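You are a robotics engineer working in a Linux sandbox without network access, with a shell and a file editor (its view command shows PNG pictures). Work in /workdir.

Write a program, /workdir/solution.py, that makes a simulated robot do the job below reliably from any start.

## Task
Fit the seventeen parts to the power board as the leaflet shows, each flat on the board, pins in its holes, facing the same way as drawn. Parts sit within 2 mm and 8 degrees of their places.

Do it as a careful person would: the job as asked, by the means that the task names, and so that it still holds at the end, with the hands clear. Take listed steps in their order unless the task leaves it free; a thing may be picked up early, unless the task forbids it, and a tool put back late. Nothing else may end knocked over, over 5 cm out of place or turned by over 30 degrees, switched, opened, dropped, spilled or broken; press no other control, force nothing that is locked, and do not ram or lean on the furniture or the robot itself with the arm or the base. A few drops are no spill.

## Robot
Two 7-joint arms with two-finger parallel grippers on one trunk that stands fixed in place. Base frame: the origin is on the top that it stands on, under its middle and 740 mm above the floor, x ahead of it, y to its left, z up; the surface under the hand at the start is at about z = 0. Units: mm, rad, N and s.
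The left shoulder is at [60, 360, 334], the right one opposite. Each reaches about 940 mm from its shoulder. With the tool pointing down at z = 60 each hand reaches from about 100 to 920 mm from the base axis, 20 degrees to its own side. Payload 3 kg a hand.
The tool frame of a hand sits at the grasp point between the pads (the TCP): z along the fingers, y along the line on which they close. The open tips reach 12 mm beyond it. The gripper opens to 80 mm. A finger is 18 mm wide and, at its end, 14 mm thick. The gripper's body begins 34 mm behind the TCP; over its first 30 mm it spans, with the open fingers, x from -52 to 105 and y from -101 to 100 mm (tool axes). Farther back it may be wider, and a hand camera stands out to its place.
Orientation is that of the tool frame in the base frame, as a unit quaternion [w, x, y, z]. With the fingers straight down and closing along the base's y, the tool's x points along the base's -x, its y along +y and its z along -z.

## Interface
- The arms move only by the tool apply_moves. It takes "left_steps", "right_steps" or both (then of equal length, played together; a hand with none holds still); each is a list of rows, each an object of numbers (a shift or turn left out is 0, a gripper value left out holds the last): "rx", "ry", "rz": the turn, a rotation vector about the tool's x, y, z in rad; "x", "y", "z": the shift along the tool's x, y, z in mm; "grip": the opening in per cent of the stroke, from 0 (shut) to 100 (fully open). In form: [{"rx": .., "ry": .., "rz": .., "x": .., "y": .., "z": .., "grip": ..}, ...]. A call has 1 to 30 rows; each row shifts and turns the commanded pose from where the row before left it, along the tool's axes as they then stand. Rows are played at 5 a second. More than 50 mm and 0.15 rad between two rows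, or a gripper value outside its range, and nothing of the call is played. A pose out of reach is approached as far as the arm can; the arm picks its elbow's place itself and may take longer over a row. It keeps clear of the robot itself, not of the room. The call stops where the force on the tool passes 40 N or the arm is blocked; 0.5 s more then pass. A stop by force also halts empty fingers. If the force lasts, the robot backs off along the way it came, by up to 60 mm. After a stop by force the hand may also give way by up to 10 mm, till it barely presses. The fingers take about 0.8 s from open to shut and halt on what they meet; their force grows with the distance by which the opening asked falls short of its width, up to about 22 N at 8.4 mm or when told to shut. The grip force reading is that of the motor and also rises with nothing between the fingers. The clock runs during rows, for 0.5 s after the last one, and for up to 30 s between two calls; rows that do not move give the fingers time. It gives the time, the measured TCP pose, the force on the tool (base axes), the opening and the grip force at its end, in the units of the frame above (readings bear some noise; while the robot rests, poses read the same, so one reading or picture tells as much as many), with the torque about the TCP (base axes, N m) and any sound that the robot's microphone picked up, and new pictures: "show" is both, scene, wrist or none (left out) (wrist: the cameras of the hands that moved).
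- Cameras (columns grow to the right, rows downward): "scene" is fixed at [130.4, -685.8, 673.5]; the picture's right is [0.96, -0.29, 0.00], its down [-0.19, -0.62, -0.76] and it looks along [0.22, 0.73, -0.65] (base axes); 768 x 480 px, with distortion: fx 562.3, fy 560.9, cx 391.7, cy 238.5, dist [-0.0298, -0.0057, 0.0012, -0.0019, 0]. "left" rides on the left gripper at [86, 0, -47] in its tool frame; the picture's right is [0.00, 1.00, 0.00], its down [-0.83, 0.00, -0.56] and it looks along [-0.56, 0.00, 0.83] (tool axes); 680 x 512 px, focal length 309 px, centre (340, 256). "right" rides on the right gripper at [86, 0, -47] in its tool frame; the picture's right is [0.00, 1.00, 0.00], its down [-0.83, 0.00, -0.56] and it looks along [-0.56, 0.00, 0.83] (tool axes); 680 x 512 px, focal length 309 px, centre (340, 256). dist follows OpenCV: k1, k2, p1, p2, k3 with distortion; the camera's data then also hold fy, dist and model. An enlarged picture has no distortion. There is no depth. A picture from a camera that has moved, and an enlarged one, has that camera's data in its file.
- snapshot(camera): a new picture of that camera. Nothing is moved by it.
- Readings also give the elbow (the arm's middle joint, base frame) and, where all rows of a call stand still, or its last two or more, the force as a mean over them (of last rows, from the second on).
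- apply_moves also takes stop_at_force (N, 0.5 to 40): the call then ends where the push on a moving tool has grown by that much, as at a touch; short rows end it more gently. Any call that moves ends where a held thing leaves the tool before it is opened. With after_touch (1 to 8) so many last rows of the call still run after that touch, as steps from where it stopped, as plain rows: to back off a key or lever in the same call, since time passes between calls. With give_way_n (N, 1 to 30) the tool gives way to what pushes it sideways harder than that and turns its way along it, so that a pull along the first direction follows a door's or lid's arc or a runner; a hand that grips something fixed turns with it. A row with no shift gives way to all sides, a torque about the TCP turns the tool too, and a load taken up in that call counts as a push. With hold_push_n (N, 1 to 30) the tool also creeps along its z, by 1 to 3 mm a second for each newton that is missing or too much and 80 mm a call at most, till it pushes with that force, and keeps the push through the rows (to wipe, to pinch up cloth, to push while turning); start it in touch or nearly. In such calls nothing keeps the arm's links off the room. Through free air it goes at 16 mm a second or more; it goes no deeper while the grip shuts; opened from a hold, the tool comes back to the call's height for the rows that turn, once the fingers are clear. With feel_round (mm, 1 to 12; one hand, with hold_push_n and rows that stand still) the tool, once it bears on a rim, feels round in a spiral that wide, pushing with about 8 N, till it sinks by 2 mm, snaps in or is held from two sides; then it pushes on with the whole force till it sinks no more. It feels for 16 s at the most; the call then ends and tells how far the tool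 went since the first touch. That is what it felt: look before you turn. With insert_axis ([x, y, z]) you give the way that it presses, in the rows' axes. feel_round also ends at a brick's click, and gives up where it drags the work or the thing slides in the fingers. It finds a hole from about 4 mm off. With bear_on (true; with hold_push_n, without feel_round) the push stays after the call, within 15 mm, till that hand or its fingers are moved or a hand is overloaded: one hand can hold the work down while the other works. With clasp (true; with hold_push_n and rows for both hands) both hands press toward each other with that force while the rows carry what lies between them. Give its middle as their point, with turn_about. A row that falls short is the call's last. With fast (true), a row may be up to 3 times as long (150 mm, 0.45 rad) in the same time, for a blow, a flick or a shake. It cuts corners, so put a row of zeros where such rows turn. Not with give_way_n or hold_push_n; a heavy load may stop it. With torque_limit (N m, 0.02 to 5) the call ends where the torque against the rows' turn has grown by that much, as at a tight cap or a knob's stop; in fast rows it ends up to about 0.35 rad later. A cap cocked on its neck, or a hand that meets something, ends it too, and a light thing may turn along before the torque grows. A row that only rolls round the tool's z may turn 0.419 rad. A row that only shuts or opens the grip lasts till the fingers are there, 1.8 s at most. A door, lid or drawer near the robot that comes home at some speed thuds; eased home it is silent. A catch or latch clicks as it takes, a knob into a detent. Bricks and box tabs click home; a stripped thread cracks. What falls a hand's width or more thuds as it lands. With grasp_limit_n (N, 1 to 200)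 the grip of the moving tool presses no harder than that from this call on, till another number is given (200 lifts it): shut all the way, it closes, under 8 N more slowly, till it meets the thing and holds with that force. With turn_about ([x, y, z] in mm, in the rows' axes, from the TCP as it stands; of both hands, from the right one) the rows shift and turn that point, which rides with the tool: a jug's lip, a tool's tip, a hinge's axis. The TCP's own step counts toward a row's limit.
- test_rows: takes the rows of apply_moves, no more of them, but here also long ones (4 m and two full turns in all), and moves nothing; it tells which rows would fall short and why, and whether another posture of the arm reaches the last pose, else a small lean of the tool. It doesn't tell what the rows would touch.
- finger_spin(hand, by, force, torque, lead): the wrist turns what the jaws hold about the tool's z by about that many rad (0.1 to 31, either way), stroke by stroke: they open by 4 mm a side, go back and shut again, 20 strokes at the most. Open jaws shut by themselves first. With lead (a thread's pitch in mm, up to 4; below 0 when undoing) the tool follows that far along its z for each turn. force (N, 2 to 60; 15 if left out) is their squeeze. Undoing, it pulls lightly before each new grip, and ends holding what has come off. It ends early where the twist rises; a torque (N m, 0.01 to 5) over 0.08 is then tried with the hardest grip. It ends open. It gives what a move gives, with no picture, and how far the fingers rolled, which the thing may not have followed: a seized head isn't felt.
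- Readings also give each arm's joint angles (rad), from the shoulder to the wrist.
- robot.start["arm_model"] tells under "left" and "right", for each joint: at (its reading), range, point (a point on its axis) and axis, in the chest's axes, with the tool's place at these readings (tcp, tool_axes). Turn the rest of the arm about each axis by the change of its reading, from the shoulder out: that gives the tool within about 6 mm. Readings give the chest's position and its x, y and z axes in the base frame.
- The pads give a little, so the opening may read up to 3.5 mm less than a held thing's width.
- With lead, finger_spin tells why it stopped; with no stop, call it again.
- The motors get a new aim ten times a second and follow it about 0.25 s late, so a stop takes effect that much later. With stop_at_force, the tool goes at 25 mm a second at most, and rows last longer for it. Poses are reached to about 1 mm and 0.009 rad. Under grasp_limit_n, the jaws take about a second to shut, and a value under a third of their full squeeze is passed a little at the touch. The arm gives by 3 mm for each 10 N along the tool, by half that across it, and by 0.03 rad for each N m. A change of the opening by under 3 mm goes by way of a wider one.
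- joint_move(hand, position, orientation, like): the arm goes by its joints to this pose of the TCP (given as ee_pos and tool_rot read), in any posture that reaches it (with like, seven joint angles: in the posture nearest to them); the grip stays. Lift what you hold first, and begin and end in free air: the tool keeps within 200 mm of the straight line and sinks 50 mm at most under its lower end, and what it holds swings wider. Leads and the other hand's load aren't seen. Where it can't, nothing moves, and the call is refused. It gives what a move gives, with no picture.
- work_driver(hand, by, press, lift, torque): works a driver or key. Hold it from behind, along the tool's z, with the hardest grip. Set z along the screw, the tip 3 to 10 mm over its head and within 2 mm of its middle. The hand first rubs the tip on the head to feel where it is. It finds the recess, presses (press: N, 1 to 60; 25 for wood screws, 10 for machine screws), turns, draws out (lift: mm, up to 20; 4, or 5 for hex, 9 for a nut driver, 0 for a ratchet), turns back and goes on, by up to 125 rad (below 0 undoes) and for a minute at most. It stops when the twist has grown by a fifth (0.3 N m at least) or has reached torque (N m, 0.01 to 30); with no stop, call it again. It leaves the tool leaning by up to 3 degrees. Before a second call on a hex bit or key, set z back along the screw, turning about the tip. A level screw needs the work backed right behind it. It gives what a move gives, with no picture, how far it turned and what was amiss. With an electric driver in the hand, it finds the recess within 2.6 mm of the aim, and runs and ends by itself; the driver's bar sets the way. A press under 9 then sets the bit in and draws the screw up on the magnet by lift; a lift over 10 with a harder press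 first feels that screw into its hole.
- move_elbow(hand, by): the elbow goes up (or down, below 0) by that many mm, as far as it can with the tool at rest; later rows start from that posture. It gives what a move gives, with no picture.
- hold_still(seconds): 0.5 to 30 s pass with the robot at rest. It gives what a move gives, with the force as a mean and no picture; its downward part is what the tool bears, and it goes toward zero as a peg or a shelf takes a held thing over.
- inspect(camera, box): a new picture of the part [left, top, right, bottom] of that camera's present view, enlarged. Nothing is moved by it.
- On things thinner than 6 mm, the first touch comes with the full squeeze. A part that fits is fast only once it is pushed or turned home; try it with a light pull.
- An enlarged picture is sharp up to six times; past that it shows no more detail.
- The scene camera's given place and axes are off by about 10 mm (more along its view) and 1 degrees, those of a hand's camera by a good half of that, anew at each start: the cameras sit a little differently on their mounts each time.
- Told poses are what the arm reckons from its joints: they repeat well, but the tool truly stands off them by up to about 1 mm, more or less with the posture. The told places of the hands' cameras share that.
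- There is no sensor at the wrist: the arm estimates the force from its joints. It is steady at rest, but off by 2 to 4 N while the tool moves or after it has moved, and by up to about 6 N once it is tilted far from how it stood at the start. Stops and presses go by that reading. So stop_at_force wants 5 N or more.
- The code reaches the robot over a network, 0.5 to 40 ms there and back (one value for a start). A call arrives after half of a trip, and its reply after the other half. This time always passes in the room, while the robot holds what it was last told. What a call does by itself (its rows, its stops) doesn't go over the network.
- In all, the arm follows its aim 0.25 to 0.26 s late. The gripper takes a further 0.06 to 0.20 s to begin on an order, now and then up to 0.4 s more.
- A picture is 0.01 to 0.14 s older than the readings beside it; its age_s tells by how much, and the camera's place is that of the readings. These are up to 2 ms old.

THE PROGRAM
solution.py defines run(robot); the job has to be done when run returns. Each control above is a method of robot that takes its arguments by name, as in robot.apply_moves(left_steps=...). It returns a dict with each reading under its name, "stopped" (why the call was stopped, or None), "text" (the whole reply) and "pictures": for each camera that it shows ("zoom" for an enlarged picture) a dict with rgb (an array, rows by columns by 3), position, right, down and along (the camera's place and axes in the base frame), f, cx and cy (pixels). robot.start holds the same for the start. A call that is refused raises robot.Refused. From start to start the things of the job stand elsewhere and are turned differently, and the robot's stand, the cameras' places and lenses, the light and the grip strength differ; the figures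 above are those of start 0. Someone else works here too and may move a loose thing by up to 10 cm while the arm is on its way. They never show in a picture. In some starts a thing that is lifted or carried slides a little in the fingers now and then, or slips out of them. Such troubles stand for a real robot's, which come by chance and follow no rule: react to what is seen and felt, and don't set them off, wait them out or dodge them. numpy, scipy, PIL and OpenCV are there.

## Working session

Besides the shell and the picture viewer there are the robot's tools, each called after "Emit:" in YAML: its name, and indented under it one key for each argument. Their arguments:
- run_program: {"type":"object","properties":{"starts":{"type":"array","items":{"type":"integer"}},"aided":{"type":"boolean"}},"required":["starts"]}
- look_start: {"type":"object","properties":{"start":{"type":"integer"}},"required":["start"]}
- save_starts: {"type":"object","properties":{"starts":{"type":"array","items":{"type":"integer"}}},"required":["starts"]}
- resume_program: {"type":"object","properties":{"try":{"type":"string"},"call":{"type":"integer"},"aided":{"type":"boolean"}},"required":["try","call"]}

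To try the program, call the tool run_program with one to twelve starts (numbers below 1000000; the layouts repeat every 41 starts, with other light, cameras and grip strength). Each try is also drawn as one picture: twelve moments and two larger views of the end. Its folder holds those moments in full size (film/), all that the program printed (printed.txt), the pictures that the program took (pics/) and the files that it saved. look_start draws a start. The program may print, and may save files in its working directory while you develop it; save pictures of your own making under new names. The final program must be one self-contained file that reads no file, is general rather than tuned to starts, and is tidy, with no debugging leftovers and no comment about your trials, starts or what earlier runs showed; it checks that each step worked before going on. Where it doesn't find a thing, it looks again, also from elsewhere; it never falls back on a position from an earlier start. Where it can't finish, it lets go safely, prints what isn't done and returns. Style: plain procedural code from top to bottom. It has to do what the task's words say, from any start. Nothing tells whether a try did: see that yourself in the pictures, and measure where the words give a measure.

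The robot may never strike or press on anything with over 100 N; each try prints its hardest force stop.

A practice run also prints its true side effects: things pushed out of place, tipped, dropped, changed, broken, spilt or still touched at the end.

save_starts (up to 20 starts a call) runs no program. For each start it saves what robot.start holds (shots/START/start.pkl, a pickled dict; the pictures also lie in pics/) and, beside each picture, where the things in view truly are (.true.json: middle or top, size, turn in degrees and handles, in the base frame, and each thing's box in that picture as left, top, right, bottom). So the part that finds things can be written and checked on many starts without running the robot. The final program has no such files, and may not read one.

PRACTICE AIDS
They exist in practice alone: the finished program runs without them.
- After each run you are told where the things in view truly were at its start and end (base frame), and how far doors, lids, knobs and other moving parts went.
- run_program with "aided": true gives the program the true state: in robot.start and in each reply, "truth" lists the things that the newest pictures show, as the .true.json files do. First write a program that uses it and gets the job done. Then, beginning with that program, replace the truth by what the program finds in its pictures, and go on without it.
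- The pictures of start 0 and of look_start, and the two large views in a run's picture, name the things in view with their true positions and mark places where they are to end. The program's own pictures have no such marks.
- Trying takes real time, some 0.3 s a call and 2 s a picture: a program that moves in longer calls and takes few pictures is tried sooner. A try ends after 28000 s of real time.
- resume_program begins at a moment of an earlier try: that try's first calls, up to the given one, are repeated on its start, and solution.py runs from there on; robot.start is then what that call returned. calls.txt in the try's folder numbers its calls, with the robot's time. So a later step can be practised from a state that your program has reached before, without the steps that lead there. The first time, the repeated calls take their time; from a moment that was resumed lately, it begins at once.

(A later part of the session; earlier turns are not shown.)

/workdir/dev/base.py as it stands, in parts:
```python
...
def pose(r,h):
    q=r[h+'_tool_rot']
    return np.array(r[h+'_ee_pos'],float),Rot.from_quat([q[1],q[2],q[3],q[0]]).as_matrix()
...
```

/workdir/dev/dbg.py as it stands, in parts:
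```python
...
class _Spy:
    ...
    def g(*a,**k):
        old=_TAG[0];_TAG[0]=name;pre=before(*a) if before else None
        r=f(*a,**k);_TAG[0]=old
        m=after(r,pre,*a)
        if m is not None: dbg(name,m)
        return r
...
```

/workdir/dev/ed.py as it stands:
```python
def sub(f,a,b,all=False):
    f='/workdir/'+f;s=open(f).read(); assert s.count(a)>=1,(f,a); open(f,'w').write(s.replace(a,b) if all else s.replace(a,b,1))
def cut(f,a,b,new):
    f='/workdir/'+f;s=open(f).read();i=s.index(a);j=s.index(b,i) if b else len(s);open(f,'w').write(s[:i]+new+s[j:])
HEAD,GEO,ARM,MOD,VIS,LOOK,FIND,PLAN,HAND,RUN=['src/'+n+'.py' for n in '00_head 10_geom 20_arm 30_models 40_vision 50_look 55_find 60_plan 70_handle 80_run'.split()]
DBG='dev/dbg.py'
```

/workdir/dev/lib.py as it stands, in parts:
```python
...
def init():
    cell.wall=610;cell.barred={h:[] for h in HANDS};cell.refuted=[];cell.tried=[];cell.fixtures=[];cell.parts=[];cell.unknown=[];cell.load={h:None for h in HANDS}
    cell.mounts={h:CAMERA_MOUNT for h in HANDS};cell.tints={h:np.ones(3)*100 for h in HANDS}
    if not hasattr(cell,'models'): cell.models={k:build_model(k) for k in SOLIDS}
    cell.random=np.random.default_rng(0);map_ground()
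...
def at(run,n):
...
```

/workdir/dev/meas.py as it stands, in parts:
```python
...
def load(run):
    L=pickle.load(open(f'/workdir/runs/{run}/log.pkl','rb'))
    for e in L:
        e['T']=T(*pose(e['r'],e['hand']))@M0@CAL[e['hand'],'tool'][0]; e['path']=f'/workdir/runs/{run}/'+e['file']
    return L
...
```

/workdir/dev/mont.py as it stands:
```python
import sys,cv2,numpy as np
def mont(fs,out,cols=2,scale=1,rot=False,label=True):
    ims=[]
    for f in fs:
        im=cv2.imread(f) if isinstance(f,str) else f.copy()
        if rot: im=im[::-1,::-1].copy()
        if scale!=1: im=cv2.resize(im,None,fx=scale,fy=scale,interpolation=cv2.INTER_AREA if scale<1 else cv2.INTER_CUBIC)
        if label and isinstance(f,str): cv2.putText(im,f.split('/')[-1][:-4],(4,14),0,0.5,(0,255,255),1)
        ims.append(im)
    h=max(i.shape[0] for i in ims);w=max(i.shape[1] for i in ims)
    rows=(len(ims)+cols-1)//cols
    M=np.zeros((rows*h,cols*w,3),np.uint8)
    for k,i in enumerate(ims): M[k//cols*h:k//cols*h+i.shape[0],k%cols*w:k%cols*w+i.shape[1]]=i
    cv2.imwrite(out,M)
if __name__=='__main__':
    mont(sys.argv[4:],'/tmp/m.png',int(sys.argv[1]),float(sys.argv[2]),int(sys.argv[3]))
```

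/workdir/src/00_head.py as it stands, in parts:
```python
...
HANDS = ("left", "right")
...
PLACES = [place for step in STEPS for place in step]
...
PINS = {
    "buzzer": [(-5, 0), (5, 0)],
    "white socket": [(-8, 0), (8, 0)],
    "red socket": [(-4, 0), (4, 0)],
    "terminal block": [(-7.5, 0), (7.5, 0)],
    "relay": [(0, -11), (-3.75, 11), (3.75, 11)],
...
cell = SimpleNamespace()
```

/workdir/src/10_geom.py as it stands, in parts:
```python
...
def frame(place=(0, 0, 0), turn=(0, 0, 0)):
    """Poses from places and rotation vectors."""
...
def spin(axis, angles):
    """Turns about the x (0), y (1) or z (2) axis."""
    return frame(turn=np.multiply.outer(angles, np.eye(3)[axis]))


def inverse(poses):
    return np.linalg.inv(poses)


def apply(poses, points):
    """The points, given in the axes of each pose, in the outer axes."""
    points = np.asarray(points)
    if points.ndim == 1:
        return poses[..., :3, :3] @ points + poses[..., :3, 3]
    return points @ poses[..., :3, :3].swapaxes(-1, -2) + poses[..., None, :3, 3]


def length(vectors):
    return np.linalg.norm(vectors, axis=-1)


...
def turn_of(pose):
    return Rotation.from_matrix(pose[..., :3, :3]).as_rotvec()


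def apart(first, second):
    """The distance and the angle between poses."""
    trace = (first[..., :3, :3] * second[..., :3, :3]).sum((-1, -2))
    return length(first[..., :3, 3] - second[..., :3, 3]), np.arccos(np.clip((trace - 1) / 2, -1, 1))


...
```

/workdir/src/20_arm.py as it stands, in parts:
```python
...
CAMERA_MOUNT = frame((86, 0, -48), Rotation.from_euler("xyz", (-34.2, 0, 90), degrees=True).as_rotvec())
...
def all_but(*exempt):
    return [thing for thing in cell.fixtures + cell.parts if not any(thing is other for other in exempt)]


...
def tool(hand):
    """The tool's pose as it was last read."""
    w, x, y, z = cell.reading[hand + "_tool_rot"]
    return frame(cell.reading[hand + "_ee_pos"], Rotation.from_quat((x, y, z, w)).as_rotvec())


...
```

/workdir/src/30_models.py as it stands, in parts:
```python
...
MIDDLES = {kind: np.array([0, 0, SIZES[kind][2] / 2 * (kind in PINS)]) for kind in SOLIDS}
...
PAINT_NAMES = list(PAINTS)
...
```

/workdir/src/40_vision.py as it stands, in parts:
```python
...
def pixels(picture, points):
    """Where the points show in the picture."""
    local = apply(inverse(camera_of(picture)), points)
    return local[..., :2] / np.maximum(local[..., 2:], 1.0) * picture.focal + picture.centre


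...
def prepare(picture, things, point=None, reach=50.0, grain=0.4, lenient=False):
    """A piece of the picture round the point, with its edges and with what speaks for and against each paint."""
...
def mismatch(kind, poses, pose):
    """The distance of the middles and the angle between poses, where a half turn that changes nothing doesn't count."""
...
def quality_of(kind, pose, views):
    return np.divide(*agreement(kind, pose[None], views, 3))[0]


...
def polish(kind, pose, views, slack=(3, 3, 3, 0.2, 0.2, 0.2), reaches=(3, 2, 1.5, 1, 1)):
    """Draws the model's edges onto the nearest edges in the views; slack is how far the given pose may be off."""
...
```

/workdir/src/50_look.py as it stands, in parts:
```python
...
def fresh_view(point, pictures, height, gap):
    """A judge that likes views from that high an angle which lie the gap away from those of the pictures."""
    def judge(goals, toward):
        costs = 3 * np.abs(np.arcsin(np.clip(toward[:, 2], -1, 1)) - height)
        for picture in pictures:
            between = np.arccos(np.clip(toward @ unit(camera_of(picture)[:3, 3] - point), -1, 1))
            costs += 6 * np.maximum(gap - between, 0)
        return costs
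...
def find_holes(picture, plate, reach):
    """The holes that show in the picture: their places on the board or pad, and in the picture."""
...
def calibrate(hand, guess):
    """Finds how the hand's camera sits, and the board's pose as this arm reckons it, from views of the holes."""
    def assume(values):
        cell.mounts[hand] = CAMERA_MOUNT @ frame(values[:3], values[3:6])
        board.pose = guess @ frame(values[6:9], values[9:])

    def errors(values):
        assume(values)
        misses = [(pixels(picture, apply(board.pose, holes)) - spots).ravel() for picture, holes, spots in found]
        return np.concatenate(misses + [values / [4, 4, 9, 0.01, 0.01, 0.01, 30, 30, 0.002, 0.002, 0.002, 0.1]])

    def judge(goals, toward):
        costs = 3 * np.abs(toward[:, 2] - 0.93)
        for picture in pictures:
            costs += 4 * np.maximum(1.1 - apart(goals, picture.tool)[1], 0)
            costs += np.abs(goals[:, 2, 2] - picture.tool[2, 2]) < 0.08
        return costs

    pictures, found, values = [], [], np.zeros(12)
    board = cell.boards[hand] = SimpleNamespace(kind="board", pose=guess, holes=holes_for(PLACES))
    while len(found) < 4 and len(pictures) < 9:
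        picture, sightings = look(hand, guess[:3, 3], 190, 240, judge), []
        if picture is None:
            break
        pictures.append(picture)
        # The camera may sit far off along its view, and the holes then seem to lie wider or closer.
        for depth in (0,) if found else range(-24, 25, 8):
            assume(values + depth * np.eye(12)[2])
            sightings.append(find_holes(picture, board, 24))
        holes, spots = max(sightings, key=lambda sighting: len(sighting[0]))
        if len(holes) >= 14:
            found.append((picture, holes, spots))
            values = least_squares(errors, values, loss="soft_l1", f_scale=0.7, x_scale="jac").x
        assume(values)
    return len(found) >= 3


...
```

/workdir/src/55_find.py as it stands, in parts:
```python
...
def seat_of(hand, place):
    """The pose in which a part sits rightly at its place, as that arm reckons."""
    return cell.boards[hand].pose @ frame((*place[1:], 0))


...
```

View /tmp/m.png

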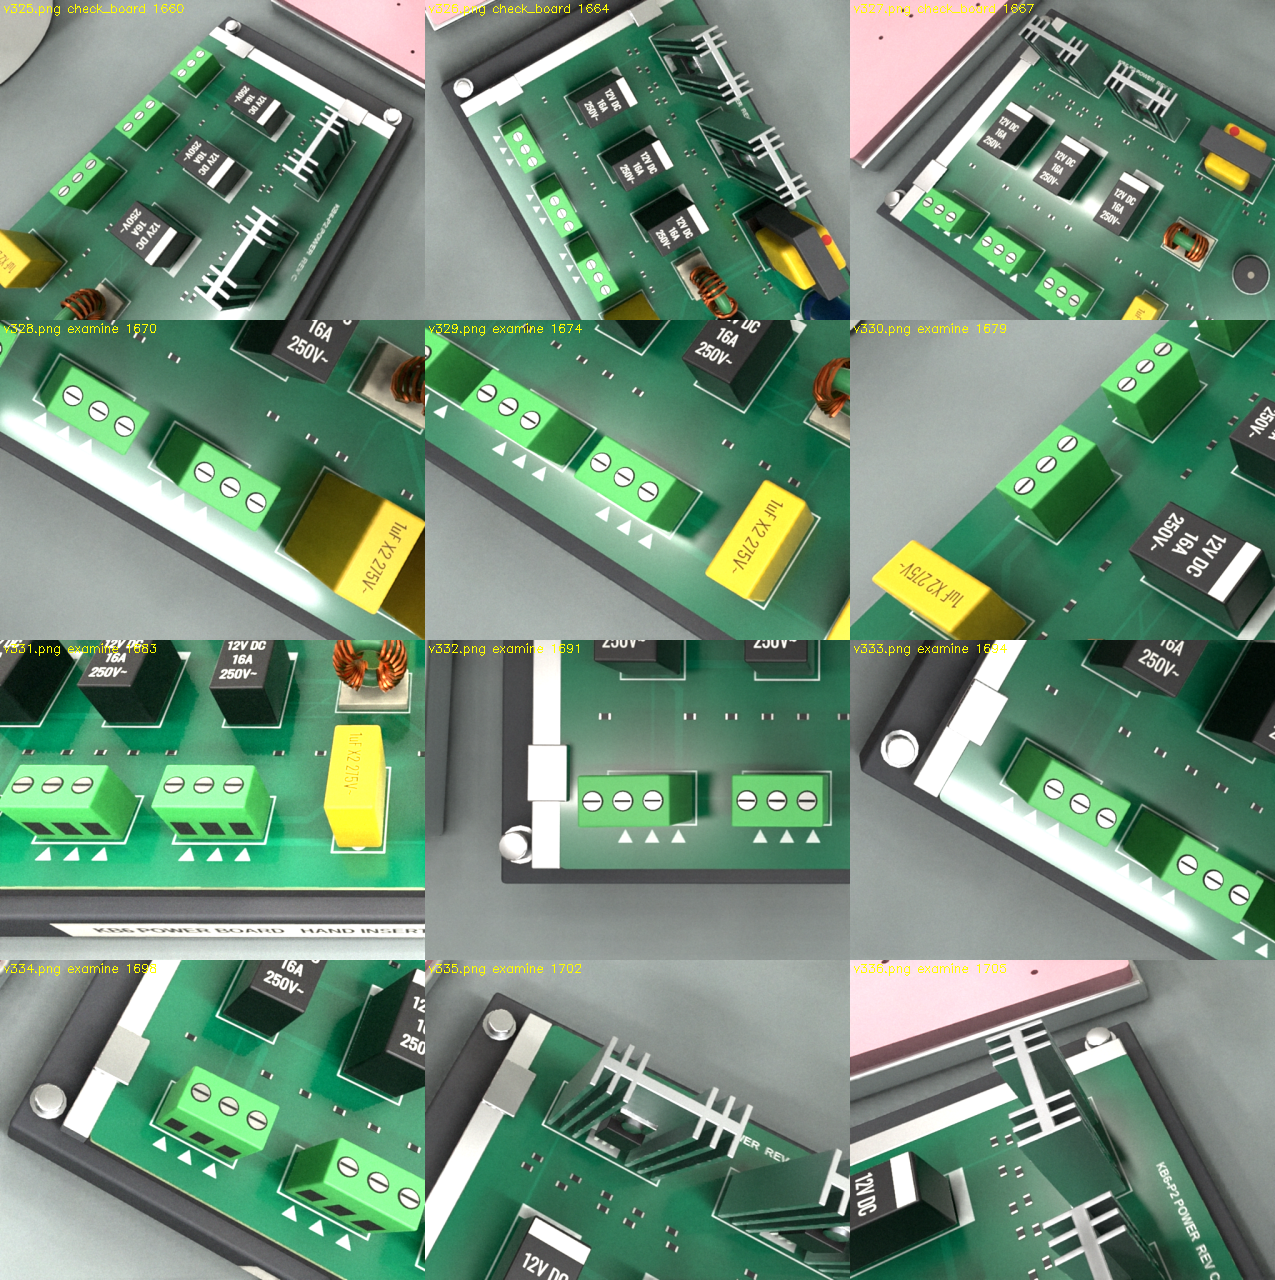

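```bash
cd /workdir; grep -h calibrate runs/033_*/dbg.txt; cat > dev/cal.py <<'EOF'
exec(open('/workdir/dev/lib.py').read())
for run in sys.argv[1:]:
    P=[at(run,n) for n in range(14)]
    for h in HANDS:
        b=cell.boards[h];r=[]
        for p in P:
            if p.tag=='calibrate' and p.hand==h:
                H,S=find_holes(p,b,6);e=pixels(p,apply(b.pose,H))-S
                r.append(f"{len(H)}:{np.median(length(e)):.1f} y{np.degrees(np.arctan2(-p.tool[0,1],p.tool[1,1])):.0f}t{np.degrees(np.arccos(-p.tool[2,2])):.0f}")
        m=inverse(CAMERA_MOUNT)@cell.mounts[h]
        print(run,h[0],b.pose[:2,3],(np.degrees(turn_of(b.pose@spin(2,np.pi/2)))).round(2),m[:3,3].round(1),np.degrees(turn_of(m)).round(1),r)
EOF
python3 dev/cal.py 033_start{18,20,23,24,25,26} 027_start{15,18,19,20,21,22}
```

```text
[29|4|6] calibrate True right [-0.3  1.  -6.5] [ 315.2 -380.    24. ]
[55|6|10] calibrate True left [-0.3  4.7 -5.8] [ 315.9 -379.8   24. ]
[33|4|6] calibrate True right [ 2.4 -4.8  4.6] [ 315.2 -381.    24. ]
[60|6|10] calibrate True left [ 1.6  4.8 11.1] [ 314.9 -379.8   24. ]
[28|4|6] calibrate True right [-1.8 -3.5 -5. ] [314.8  20.3  24. ]
[49|6|10] calibrate True left [-0.6  2.9 -9.1] [314.7  19.7  24. ]
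[27|5|6] calibrate True right [ 3.3  3.3 11.8] [315.2  20.   24. ]
[48|6|10] calibrate True left [  5.8  -3.1 -10.7] [314.7  20.   24. ]
[27|4|6] calibrate True right [-1.5 -3.5 -8.8] [315.  -30.5  24. ]
[49|6|10] calibrate True left [ 0.   0.8 -2.3] [314.7 -29.9  24. ]
[28|4|6] calibrate True right [-2. -4.  5.] [314.8 -80.3  24. ]
[54|6|10] calibrate True left [-2.8  6.5 -9.5] [314.7 -80.2  24. ]
033_start18 l [ 315.93 -379.79] [ 0.01 -0.05 -0.07] [-0.3  4.7 -5.8] [-1.2  0.6  0.1] ['39:0.1 y0t0', '32:0.3 y60t34', '35:0.3 y120t17', '39:0.1 y-180t0']
033_start18 r [ 315.19 -380.04] [-0.   -0.   -0.03] [-0.3  1.  -6.5] [ 0.3 -0.8  0.1] ['40:0.2 y0t17', '36:0.1 y-60t34', '36:0.1 y-120t34', '31:0.1 y90t17']
033_start20 l [ 314.92 -379.84] [-0.05 -0.09 -0.24] [ 1.6  4.8 11.1] [0.3 0.  0.1] ['38:0.3 y0t0', '36:0.5 y60t34', '35:0.5 y120t17', '41:0.3 y-180t0']
033_start20 r [ 315.19 -380.96] [-0.07 -0.14  1.  ] [ 2.4 -4.8  4.6] [-0.6 -0.1 -1.3] ['41:1.3 y-0t17', '37:0.8 y-60t34', '33:0.5 y60t17', '37:0.3 y120t34']
033_start23 l [314.7   19.66] [-0.    0.04  0.01] [-0.6  2.9 -9.1] [-0.3  0.   0.1] ['39:0.1 y-30t17', '39:0.3 y30t34', '33:0.4 y89t17', '32:0.2 y-90t34']
033_start23 r [314.78  20.31] [ 0.06 -0.01  0.16] [-1.8 -3.5 -5. ] [-0.5 -0.3  0.2] ['41:0.2 y0t17', '36:0.2 y60t34', '35:0.4 y120t17', '41:0.3 y180t34']
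033_start24 l [314.74  19.98] [ 0.02  0.05 -0.01] [  5.8  -3.1 -10.7] [ 0.3 -0.   0.1] ['37:0.4 y-30t17', '38:0.7 y30t34', '33:0.5 y90t17', '32:0.4 y-90t34']
033_start24 r [315.23  19.99] [0.02 0.01 0.09] [ 3.3  3.3 11.8] [ 0.   0.  -0.1] ['40:0.2 y0t17', '36:0.2 y60t34', '35:0.6 y120t17', '40:0.3 y180t34']
033_start25 l [314.67 -29.94] [ 0.03 -0.01 -0.03] [ 0.   0.8 -2.3] [0.4 0.5 0.2] ['39:0.2 y-0t0', '38:0.2 y-60t34', '34:0.2 y-120t17', '41:0.2 y180t34']
033_start25 r [314.99 -30.54] [ 0.01 -0.02 -0.23] [-1.5 -3.5 -8.8] [-0.4 -0.4  0.8] ['41:0.4 y0t17', '35:0.5 y60t34', '34:1.4 y120t17', '41:0.5 y180t34']
033_start26 l [314.7  -80.24] [ 0.03 -0.01 -0.12] [-2.8  6.5 -9.5] [-0.  -0.3  0.3] ['41:0.2 y-0tnan', '33:0.2 y60t34', '34:0.9 y-60t17', '35:0.5 y-120t34']
033_start26 r [314.85 -80.3 ] [ 0.02  0.01 -0.18] [-2. -4.  5.] [ 0.2 -0.1  0.2] ['41:0.3 y-0t17', '35:0.3 y-60t34', '34:0.8 y60t0', '37:0.6 y120t34']
027_start15 l [ 315.75 -280.03] [-0.07  0.01  0.08] [ 4.   1.6 16.5] [-0.2  0.8 -0.1] ['35:0.2 y0t0', '36:0.7 y60t34', '37:0.8 y120t34', '41:0.3 y-180t0']
027_start15 r [ 314.91 -280.22] [-0.05  0.01  0.03] [-2.  -5.6  4.1] [-0.3  0.3 -0.3] ['41:0.2 y0t17', '36:0.5 y-60t34', '34:0.6 y60t0', '37:0.9 y120t34']
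027_start18 l [ 316.13 -379.78] [ 0.02 -0.04  0.02] [-0.4  4.4 -6. ] [-1.2  0.6 -0. ] ['39:0.3 y0t0', '32:1.1 y60t34', '35:0.5 y120t17', '39:0.3 y-180t0']
027_start18 r [ 315.13 -380.03] [ 0.08  0.02 -0.02] [-0.7  1.3 -6.4] [ 0.4 -0.7  0.1] ['40:0.3 y-0t17', '37:0.2 y-60t34', '36:0.2 y-120t34', '31:0.3 y90t17']
027_start19 l [315.02  20.23] [ 0.03 -0.07 -0.2 ] [-2.7 -1.7  6.6] [-0.1 -0.1  0.1] ['35:0.5 y-30t17', '37:0.6 y30t34', '31:0.4 y90t17', '33:0.4 y-90t34']
027_start19 r [314.97  19.9 ] [-0.04 -0.03  0.06] [-2.3  2.3  0.7] [ 0.  -0.3  0. ] ['41:0.1 y-0t17', '35:0.3 y60t34', '35:0.3 y120t17', '40:0.2 y180t34']
027_start20 l [ 315.21 -379.85] [0.05 0.   0.03] [ 1.3  4.8 11.4] [ 0.3  0.2 -0.2] ['38:0.2 y0t0', '35:0.6 y60t34', '35:0.7 y120t17', '41:0.3 y-180t0']
027_start20 r [ 315.32 -379.9 ] [ 0.02 -0.02  0.04] [ 2.6 -5.   3.8] [-0.5 -0.3 -0.4] ['41:0.8 y-0t17', '37:0.4 y-60t34', '35:0.6 y60t17', '37:0.2 y120t34']
027_start21 l [315.36  20.12] [ 0.03 -0.02  0.07] [-1.4  0.5  5.4] [0.3 0.1 0.1] ['38:0.3 y-30t17', '38:0.2 y30t34', '33:0.1 y90t17', '32:0.2 y-90t34']
027_start21 r [314.86  19.94] [-0.03 -0.01 -0.05] [-1.5 -8.  -1.1] [-0.1  0.  -0. ] ['41:0.2 y0t17', '36:0.5 y60t34', '34:0.5 y120t17', '41:0.2 y180t34']
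027_start22 l [314.9   20.06] [-0.    0.01  0.03] [3.  0.3 5.6] [ 0.3  0.1 -0.3] ['34:0.2 y-30t17', '37:0.3 y30t34', '33:0.2 y90t17', '33:0.2 y-90t34']
027_start22 r [314.98  19.89] [-0.09 -0.01  0.  ] [-2.3  6.7  2. ] [-0.7  0.5 -0.1] ['41:0.4 y-0t17', '36:0.2 y60t34', '35:0.9 y120t17', '39:0.8 y180t34']/workdir/dev/cal.py:9: RuntimeWarning: invalid value encountered in arccos
  r.append(f"{len(H)}:{np.median(length(e)):.1f} y{np.degrees(np.arctan2(-p.tool[0,1],p.tool[1,1])):.0f}t{np.degrees(np.arccos(-p.tool[2,2])):.0f}")
```

```bash
cd /workdir; cat > /tmp/t.py <<'EOF'
exec(open('/workdir/dev/lib.py').read())
import os
if not os.path.exists('/tmp/cal.pkl'):
    D=[]
    for run in sorted(os.listdir('runs')):
        if run[:3] not in('022','024','025','026','027','033'): continue
        try: P=[at(run,n) for n in range(14)]
        except Exception as e: continue
        for h in HANDS:
            b=cell.boards[h];F=[]
            for p in P:
                if p.tag=='calibrate' and p.hand==h:
                    H,S=find_holes(p,b,6);p.rgb=None;p.e=None;F.append((p,H,S))
            if len(F)==4: D.append((run,h,b.pose,cell.mounts[h],F))
    pickle.dump(D,open('/tmp/cal.pkl','wb'))
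D=pickle.load(open('/tmp/cal.pkl','rb'));init()
def fit(h,guess,found,st,sr,sz,stilt):
    def errors(v):
        cell.mounts[h]=CAMERA_MOUNT@frame(v[:3],v[3:6]);pose=guess@frame(v[6:9],v[9:12])
        own=v[12:].reshape(-1,6)
        m=[np.arcsinh(pixels(p,apply(pose@frame(o[:3],o[3:]),H))-S).ravel() for (p,H,S),o in zip(found,own)]
        return np.concatenate(m+[v[:12]/[4,4,9,.01,.01,.01,30,30,sz,stilt,stilt,.1],(own/([st]*3+[sr]*3)).ravel()])
    r=least_squares(errors,np.zeros(36),x_scale='jac');v=r.x
    return v,guess@frame(v[6:9],v[9:12]),np.median(np.abs(r.fun[:-36]))
for cfg in [None,(.4,.001,.002,.002),(.4,.002,.002,.001),(.6,.0005,.2,.0005),(.3,1e-5,.002,.0005)]:
    R=[]
    for run,h,pose,mount,F in D:
        y=round(pose[1,3]/10)*10
        if cfg: v,q,res=fit(h,frame((pose[0,3]+1,pose[1,3]-1,24),(0,0,-np.pi/2+.01)),F,*cfg)
        else: v,q,res=np.zeros(36),pose,0;m=inverse(CAMERA_MOUNT)@mount;v[:6]=np.r_[m[:3,3],turn_of(m)]
        R.append(np.r_[q[0,3]-round(q[0,3]/5)*5,q[1,3]-round(q[1,3]/5)*5,np.degrees(turn_of(q@spin(2,np.pi/2)))[2],res,v[:3],np.degrees(v[3:6]),np.sqrt((v[12:].reshape(-1,6)**2).mean(0))*([1]*3+[57]*3)])
        if run=='033_start20' and h=='right': print('   20r',R[-1])
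    R=np.array(R);print(cfg,len(R));print(' rms',np.sqrt((R**2).mean(0)));print(' max',np.abs(R).max(0))
EOF
python3 /tmp/t.py
```

```text
   20r [ 0.19 -0.96  1.    0.    2.45 -4.84  4.58 -0.61 -0.08 -1.29  0.    0.    0.    0.    0.    0.  ]
None 24
 rms [0.39 0.28 0.23 0.   2.33 4.09 7.64 0.47 0.4  0.35 0.   0.   0.   0.   0.   0.  ]
 max [ 1.13  0.96  1.    0.    5.76  7.96 16.55  1.24  0.85  1.29  0.    0.    0.    0.    0.    0.  ]
   20r [ 0.26 -0.29  0.36  0.07  2.43 -4.46  4.46 -0.38 -0.19 -0.69  0.18  0.36  0.12  0.01  0.01  0.03]
(0.4, 0.001, 0.002, 0.002) 24
 rms [0.38 0.21 0.11 0.05 2.3  4.06 7.62 0.43 0.39 0.22 0.11 0.14 0.1  0.   0.01 0.02]
 max [ 1.05  0.56  0.36  0.07  5.69  7.58 16.31  1.12  0.82  0.69  0.24  0.36  0.17  0.01  0.01  0.03]
   20r [ 0.27 -0.33  0.38  0.06  2.4  -4.34  4.49 -0.36 -0.18 -0.71  0.17  0.36  0.11  0.03  0.02  0.04]
(0.4, 0.002, 0.002, 0.001) 24
 rms [0.38 0.21 0.11 0.04 2.29 4.05 7.62 0.43 0.39 0.22 0.11 0.14 0.1  0.01 0.01 0.03]
 max [ 1.06  0.56  0.38  0.06  5.71  7.58 16.3   1.12  0.81  0.71  0.24  0.36  0.16  0.03  0.02  0.05]
   20r [ 0.26 -0.07  0.15  0.09  2.43 -4.67  4.4  -0.37 -0.22 -0.49  0.19  0.42  0.17  0.    0.    0.01]
(0.6, 0.0005, 0.2, 0.0005) 24
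 rms [0.39 0.19 0.09 0.06 2.29 4.03 7.62 0.43 0.39 0.18 0.12 0.15 0.13 0.   0.   0.01]
 max [ 1.08  0.57  0.22  0.09  5.71  7.59 16.3   1.13  0.82  0.49  0.25  0.42  0.18  0.    0.    0.02]
   20r [ 0.24 -0.37  0.43  0.11  2.33 -4.5   4.46 -0.4  -0.15 -0.76  0.18  0.34  0.09  0.    0.    0.  ]
(0.3, 1e-05, 0.002, 0.0005) 24
 rms [0.39 0.21 0.12 0.07 2.29 4.06 7.63 0.44 0.39 0.24 0.11 0.13 0.1  0.   0.   0.  ]
 max [ 1.08  0.56  0.43  0.11  5.72  7.69 16.33  1.14  0.83  0.76  0.23  0.34  0.17  0.    0.    0.  ]
```

```bash
cd /workdir; python3 - <<'EOF'
import cv2,numpy as np
ims=[cv2.imread(f'runs/033_start20/v{n}.png')[::-1,::-1] for n in (360,361,377,378,379,380)]
ims=[cv2.resize(i,None,fx=.7,fy=.7,interpolation=cv2.INTER_AREA) for i in ims]
cv2.imwrite('/tmp/m.png',np.vstack([np.hstack(ims[:3]),np.hstack(ims[3:])]))
EOF
```

```text
(no output)
```

View /tmp/m.png

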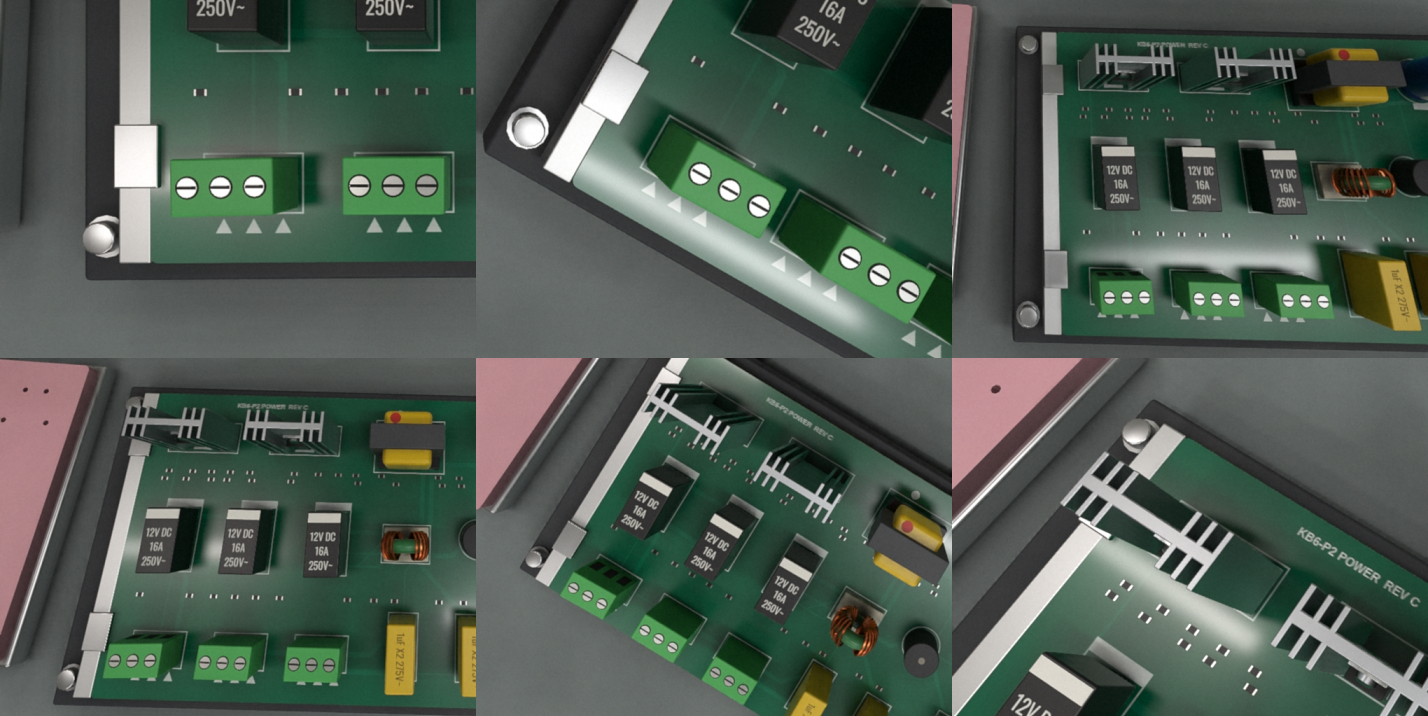

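```bash
cd /workdir; cat > /tmp/e.py <<'EOF'
exec(open('/workdir/dev/ed.py').read())
sub(LOOK,'board.pose = guess @ frame(values[6:9], values[9:])','board.pose = guess @ frame(values[6:9], values[9:12])')
cut(LOOK,'''        misses = [(pixels(picture, apply(board.pose, holes)) - spots).ravel()''','''
    def judge(goals, toward):
        costs = 3 * np.abs(toward[:, 2] - 0.93)''','''        # For each picture, the tool truly stands a little off its reading.
        strays = values[12:].reshape(-1, 3)
        misses = [np.arcsinh(pixels(picture, apply(board.pose, holes) + stray) - spots).ravel()
                  for (picture, holes, spots), stray in zip(found, strays)]
        return np.concatenate(misses + [values / np.r_[4, 4, 9, [0.01] * 3, 30, 30, 0.1, 5e-4, 5e-4, 0.1, [0.7] * 12]])
''')
sub(LOOK,'pictures, found, values = [], [], np.zeros(12)','pictures, found, values = [], [], np.zeros(24)')
sub(LOOK,'values = least_squares(errors, values, loss="soft_l1", f_scale=0.7, x_scale="jac").x','values = least_squares(errors, values, x_scale="jac").x')
sub(LOOK,'np.eye(12)[2]','np.eye(24)[2]')
EOF
python3 /tmp/e.py; cat > dev/tcal.py <<'EOF'
exec(open('/workdir/dev/lib.py').read())
from multiprocessing import Pool
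def one(run):
    global look
    P=[at(run,n) for n in range(14)];out=[];g=cell.fixtures[0].pose.copy()
    for h in HANDS:
        it=iter([p for p in P if p.tag=='calibrate' and p.hand==h]);look=lambda *a:next(it,None)
        cell.mounts[h]=CAMERA_MOUNT
        ok=calibrate(h,frame((6,-7,0))@g@spin(2,.02));b=cell.boards[h];m=inverse(CAMERA_MOUNT)@cell.mounts[h]
        out.append(f"{run} {h[0]} {ok} {b.pose[:3,3]} {np.degrees(turn_of(b.pose@spin(2,np.pi/2))).round(2)} {m[:3,3].round(1)} {np.degrees(turn_of(m)).round(1)}")
    return '\n'.join(out)
for r in Pool(2).map(one,sys.argv[1:],1): print(r)
EOF
python3 dev/tcal.py 033_start{18,20,24,25} 027_start{15,20} 026_start{12,15}
cat > dev/tchk.py <<'EOF'
exec(open('/workdir/dev/lib.py').read())
from multiprocessing import Pool
def cases(run):
    L=pickle.load(open(f'/workdir/runs/{run}/log.pkl','rb'));N=[n for n,e in enumerate(L) if e['tag']=='check_board']
    for i in range(0,len(N)-2,3):
        P=[at(run,n) for n in N[i:i+3]];h=P[0].hand;side=np.sign(apply(inverse(cell.fixtures[0].pose),P[0].e['point'])[0])
        if run=='033_start20' and N[i]>360: continue
        for pl in PLACES:
            if pl[1]*side<0: continue
            seat=seat_of(h,pl);own=[t for t in cell.parts if t.kind==pl[0] and apart(t.pose,seat)[0]<6]
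            yield N[i],pl,seat,bool(own),[prepare(p,all_but(*own),apply(seat,MIDDLES[pl[0]]),40,lenient=True) for p in P]
CHK=['026_start12','026_start13','026_start14','026_start16','026_start17','027_start15','027_start19','027_start21','027_start22','033_start18','033_start20','033_start23','033_start24','033_start25','033_start26']
EOF
cat > /tmp/t.py <<'EOF'
exec(open('/workdir/dev/tchk.py').read())
def one(run):
    R=[]
    for n,pl,seat,there,V in cases(run):
        k=pl[0];r=[]
        for floor in (-1,-.15):
            for v in V: v.evidence[PAINT_NAMES.index('metal')]=np.maximum(v.evidence[PAINT_NAMES.index('metal')],floor)
            pose=polish(k,seat,V,(.5,.5,.3,.02,.02,.02));r+=[quality_of(k,pose,V),quality_of(k,pose@spin(2,np.pi),V)]
        PP=[polish(k,seat,[v],(.5,.5,.1,.02,.02,.02)) for v in V]
        r+=[np.mean([quality_of(k,p@spin(2,a),[v]) for p,v in zip(PP,V)]) for a in (0,np.pi)]
        r+=[*mismatch(k,pose,seat),*np.median([mismatch(k,p,seat) for p in PP],0)]
        R.append((run,n,k,there,r))
    return R
R=sum(Pool(2).map(one,CHK,1),[]);pickle.dump(R,open('/tmp/chk.pkl','wb'))
for k in PINS:
    A=np.array([r[4] for r in R if r[2]==k and r[3]]);B=np.array([r[4] for r in R if r[2]==k and not r[3]]).reshape(-1,10)
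    print(k[:8],len(A),len(B),'min q',A[:,[0,2,4]].min(0),'absent max',B[:,[0,2,4]].max(0,initial=-1),'pol min',(A[:,[0,2,4]]-A[:,[1,3,5]]).min(0),'med',np.median(A[:,[0,2,4]]-A[:,[1,3,5]],0),'d,a',A[:,6:].max(0)*(1,57,1,57))
EOF
time python3 /tmp/t.py
```

```text
buzzer 60 0 min q [0.28 0.28 0.43] absent max [-1. -1. -1.] pol min [-0.01 -0.01 -0.01] med [-0. -0. -0.] d,a [1.03 3.36 2.02 2.81]
white so 60 0 min q [0.31 0.31 0.41] absent max [-1. -1. -1.] pol min [-0.01 -0.01 -0.01] med [-0. -0. -0.] d,a [1.08 4.81 0.76 4.3 ]
red sock 60 0 min q [0.21 0.21 0.32] absent max [-1. -1. -1.] pol min [-0.01 -0.01 -0.01] med [0. 0. 0.] d,a [0.95 4.21 0.92 3.24]
terminal 138 0 min q [0.24 0.24 0.24] absent max [-1. -1. -1.] pol min [0.02 0.02 0.04] med [0.12 0.12 0.11] d,a [1.63 2.95 1.85 3.34]
relay 93 45 min q [0.27 0.27 0.36] absent max [-0.15 -0.15 -0.17] pol min [0.09 0.09 0.11] med [0.22 0.22 0.23] d,a [2.46 4.05 1.86 3.86]
choke 45 15 min q [0.08 0.08 0.17] absent max [-0.27 -0.27 -0.26] pol min [-0.02 -0.02 -0.02] med [-0. -0. -0.] d,a [0.69 3.17 1.21 3.15]
film cap 90 30 min q [0.46 0.46 0.52] absent max [-0.44 -0.44 -0.41] pol min [-0.01 -0.01 -0.01] med [-0. -0. -0.] d,a [1.79 4.53 1.59 3.78]
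transfor 30 30 min q [0.2  0.2  0.36] absent max [-0.41 -0.41 -0.39] pol min [0.   0.   0.03] med [0.09 0.09 0.08] d,a [1.42 3.38 1.08 3.73]
can capa 60 60 min q [0.18 0.19 0.32] absent max [-0.28 -0.25 -0.23] pol min [0.08 0.08 0.08] med [0.18 0.18 0.18] d,a [1.34 2.91 1.63 3.75]
heat sin 30 62 min q [-0.05  0.    0.09] absent max [-0.29 -0.18 -0.15] pol min [ 0.    0.   -0.01] med [0.03 0.02 0.02] d,a [0.93 1.26 0.88 2.46]multiprocessing.pool.RemoteTraceback: 
"""
Traceback (most recent call last):
  File "/workdir/dev/tcal.py", line 5, in one
    P=[at(run,n) for n in range(14)];out=[];g=cell.fixtures[0].pose.copy()
       ~~^^^^^^^
  File "<string>", line 67, in at
IndexError: list index out of range
"""

The above exception was the direct cause of the following exception:

Traceback (most recent call last):
  File "/workdir/dev/tcal.py", line 12, in <module>
    for r in Pool(2).map(one,sys.argv[1:],1): print(r)
             ~~~~~~~~~~~^^^^^^^^^^^^^^^^^^^^
IndexError: list index out of range

real	2m15.991s
user	4m12.387s
sys	0m1.148s
```

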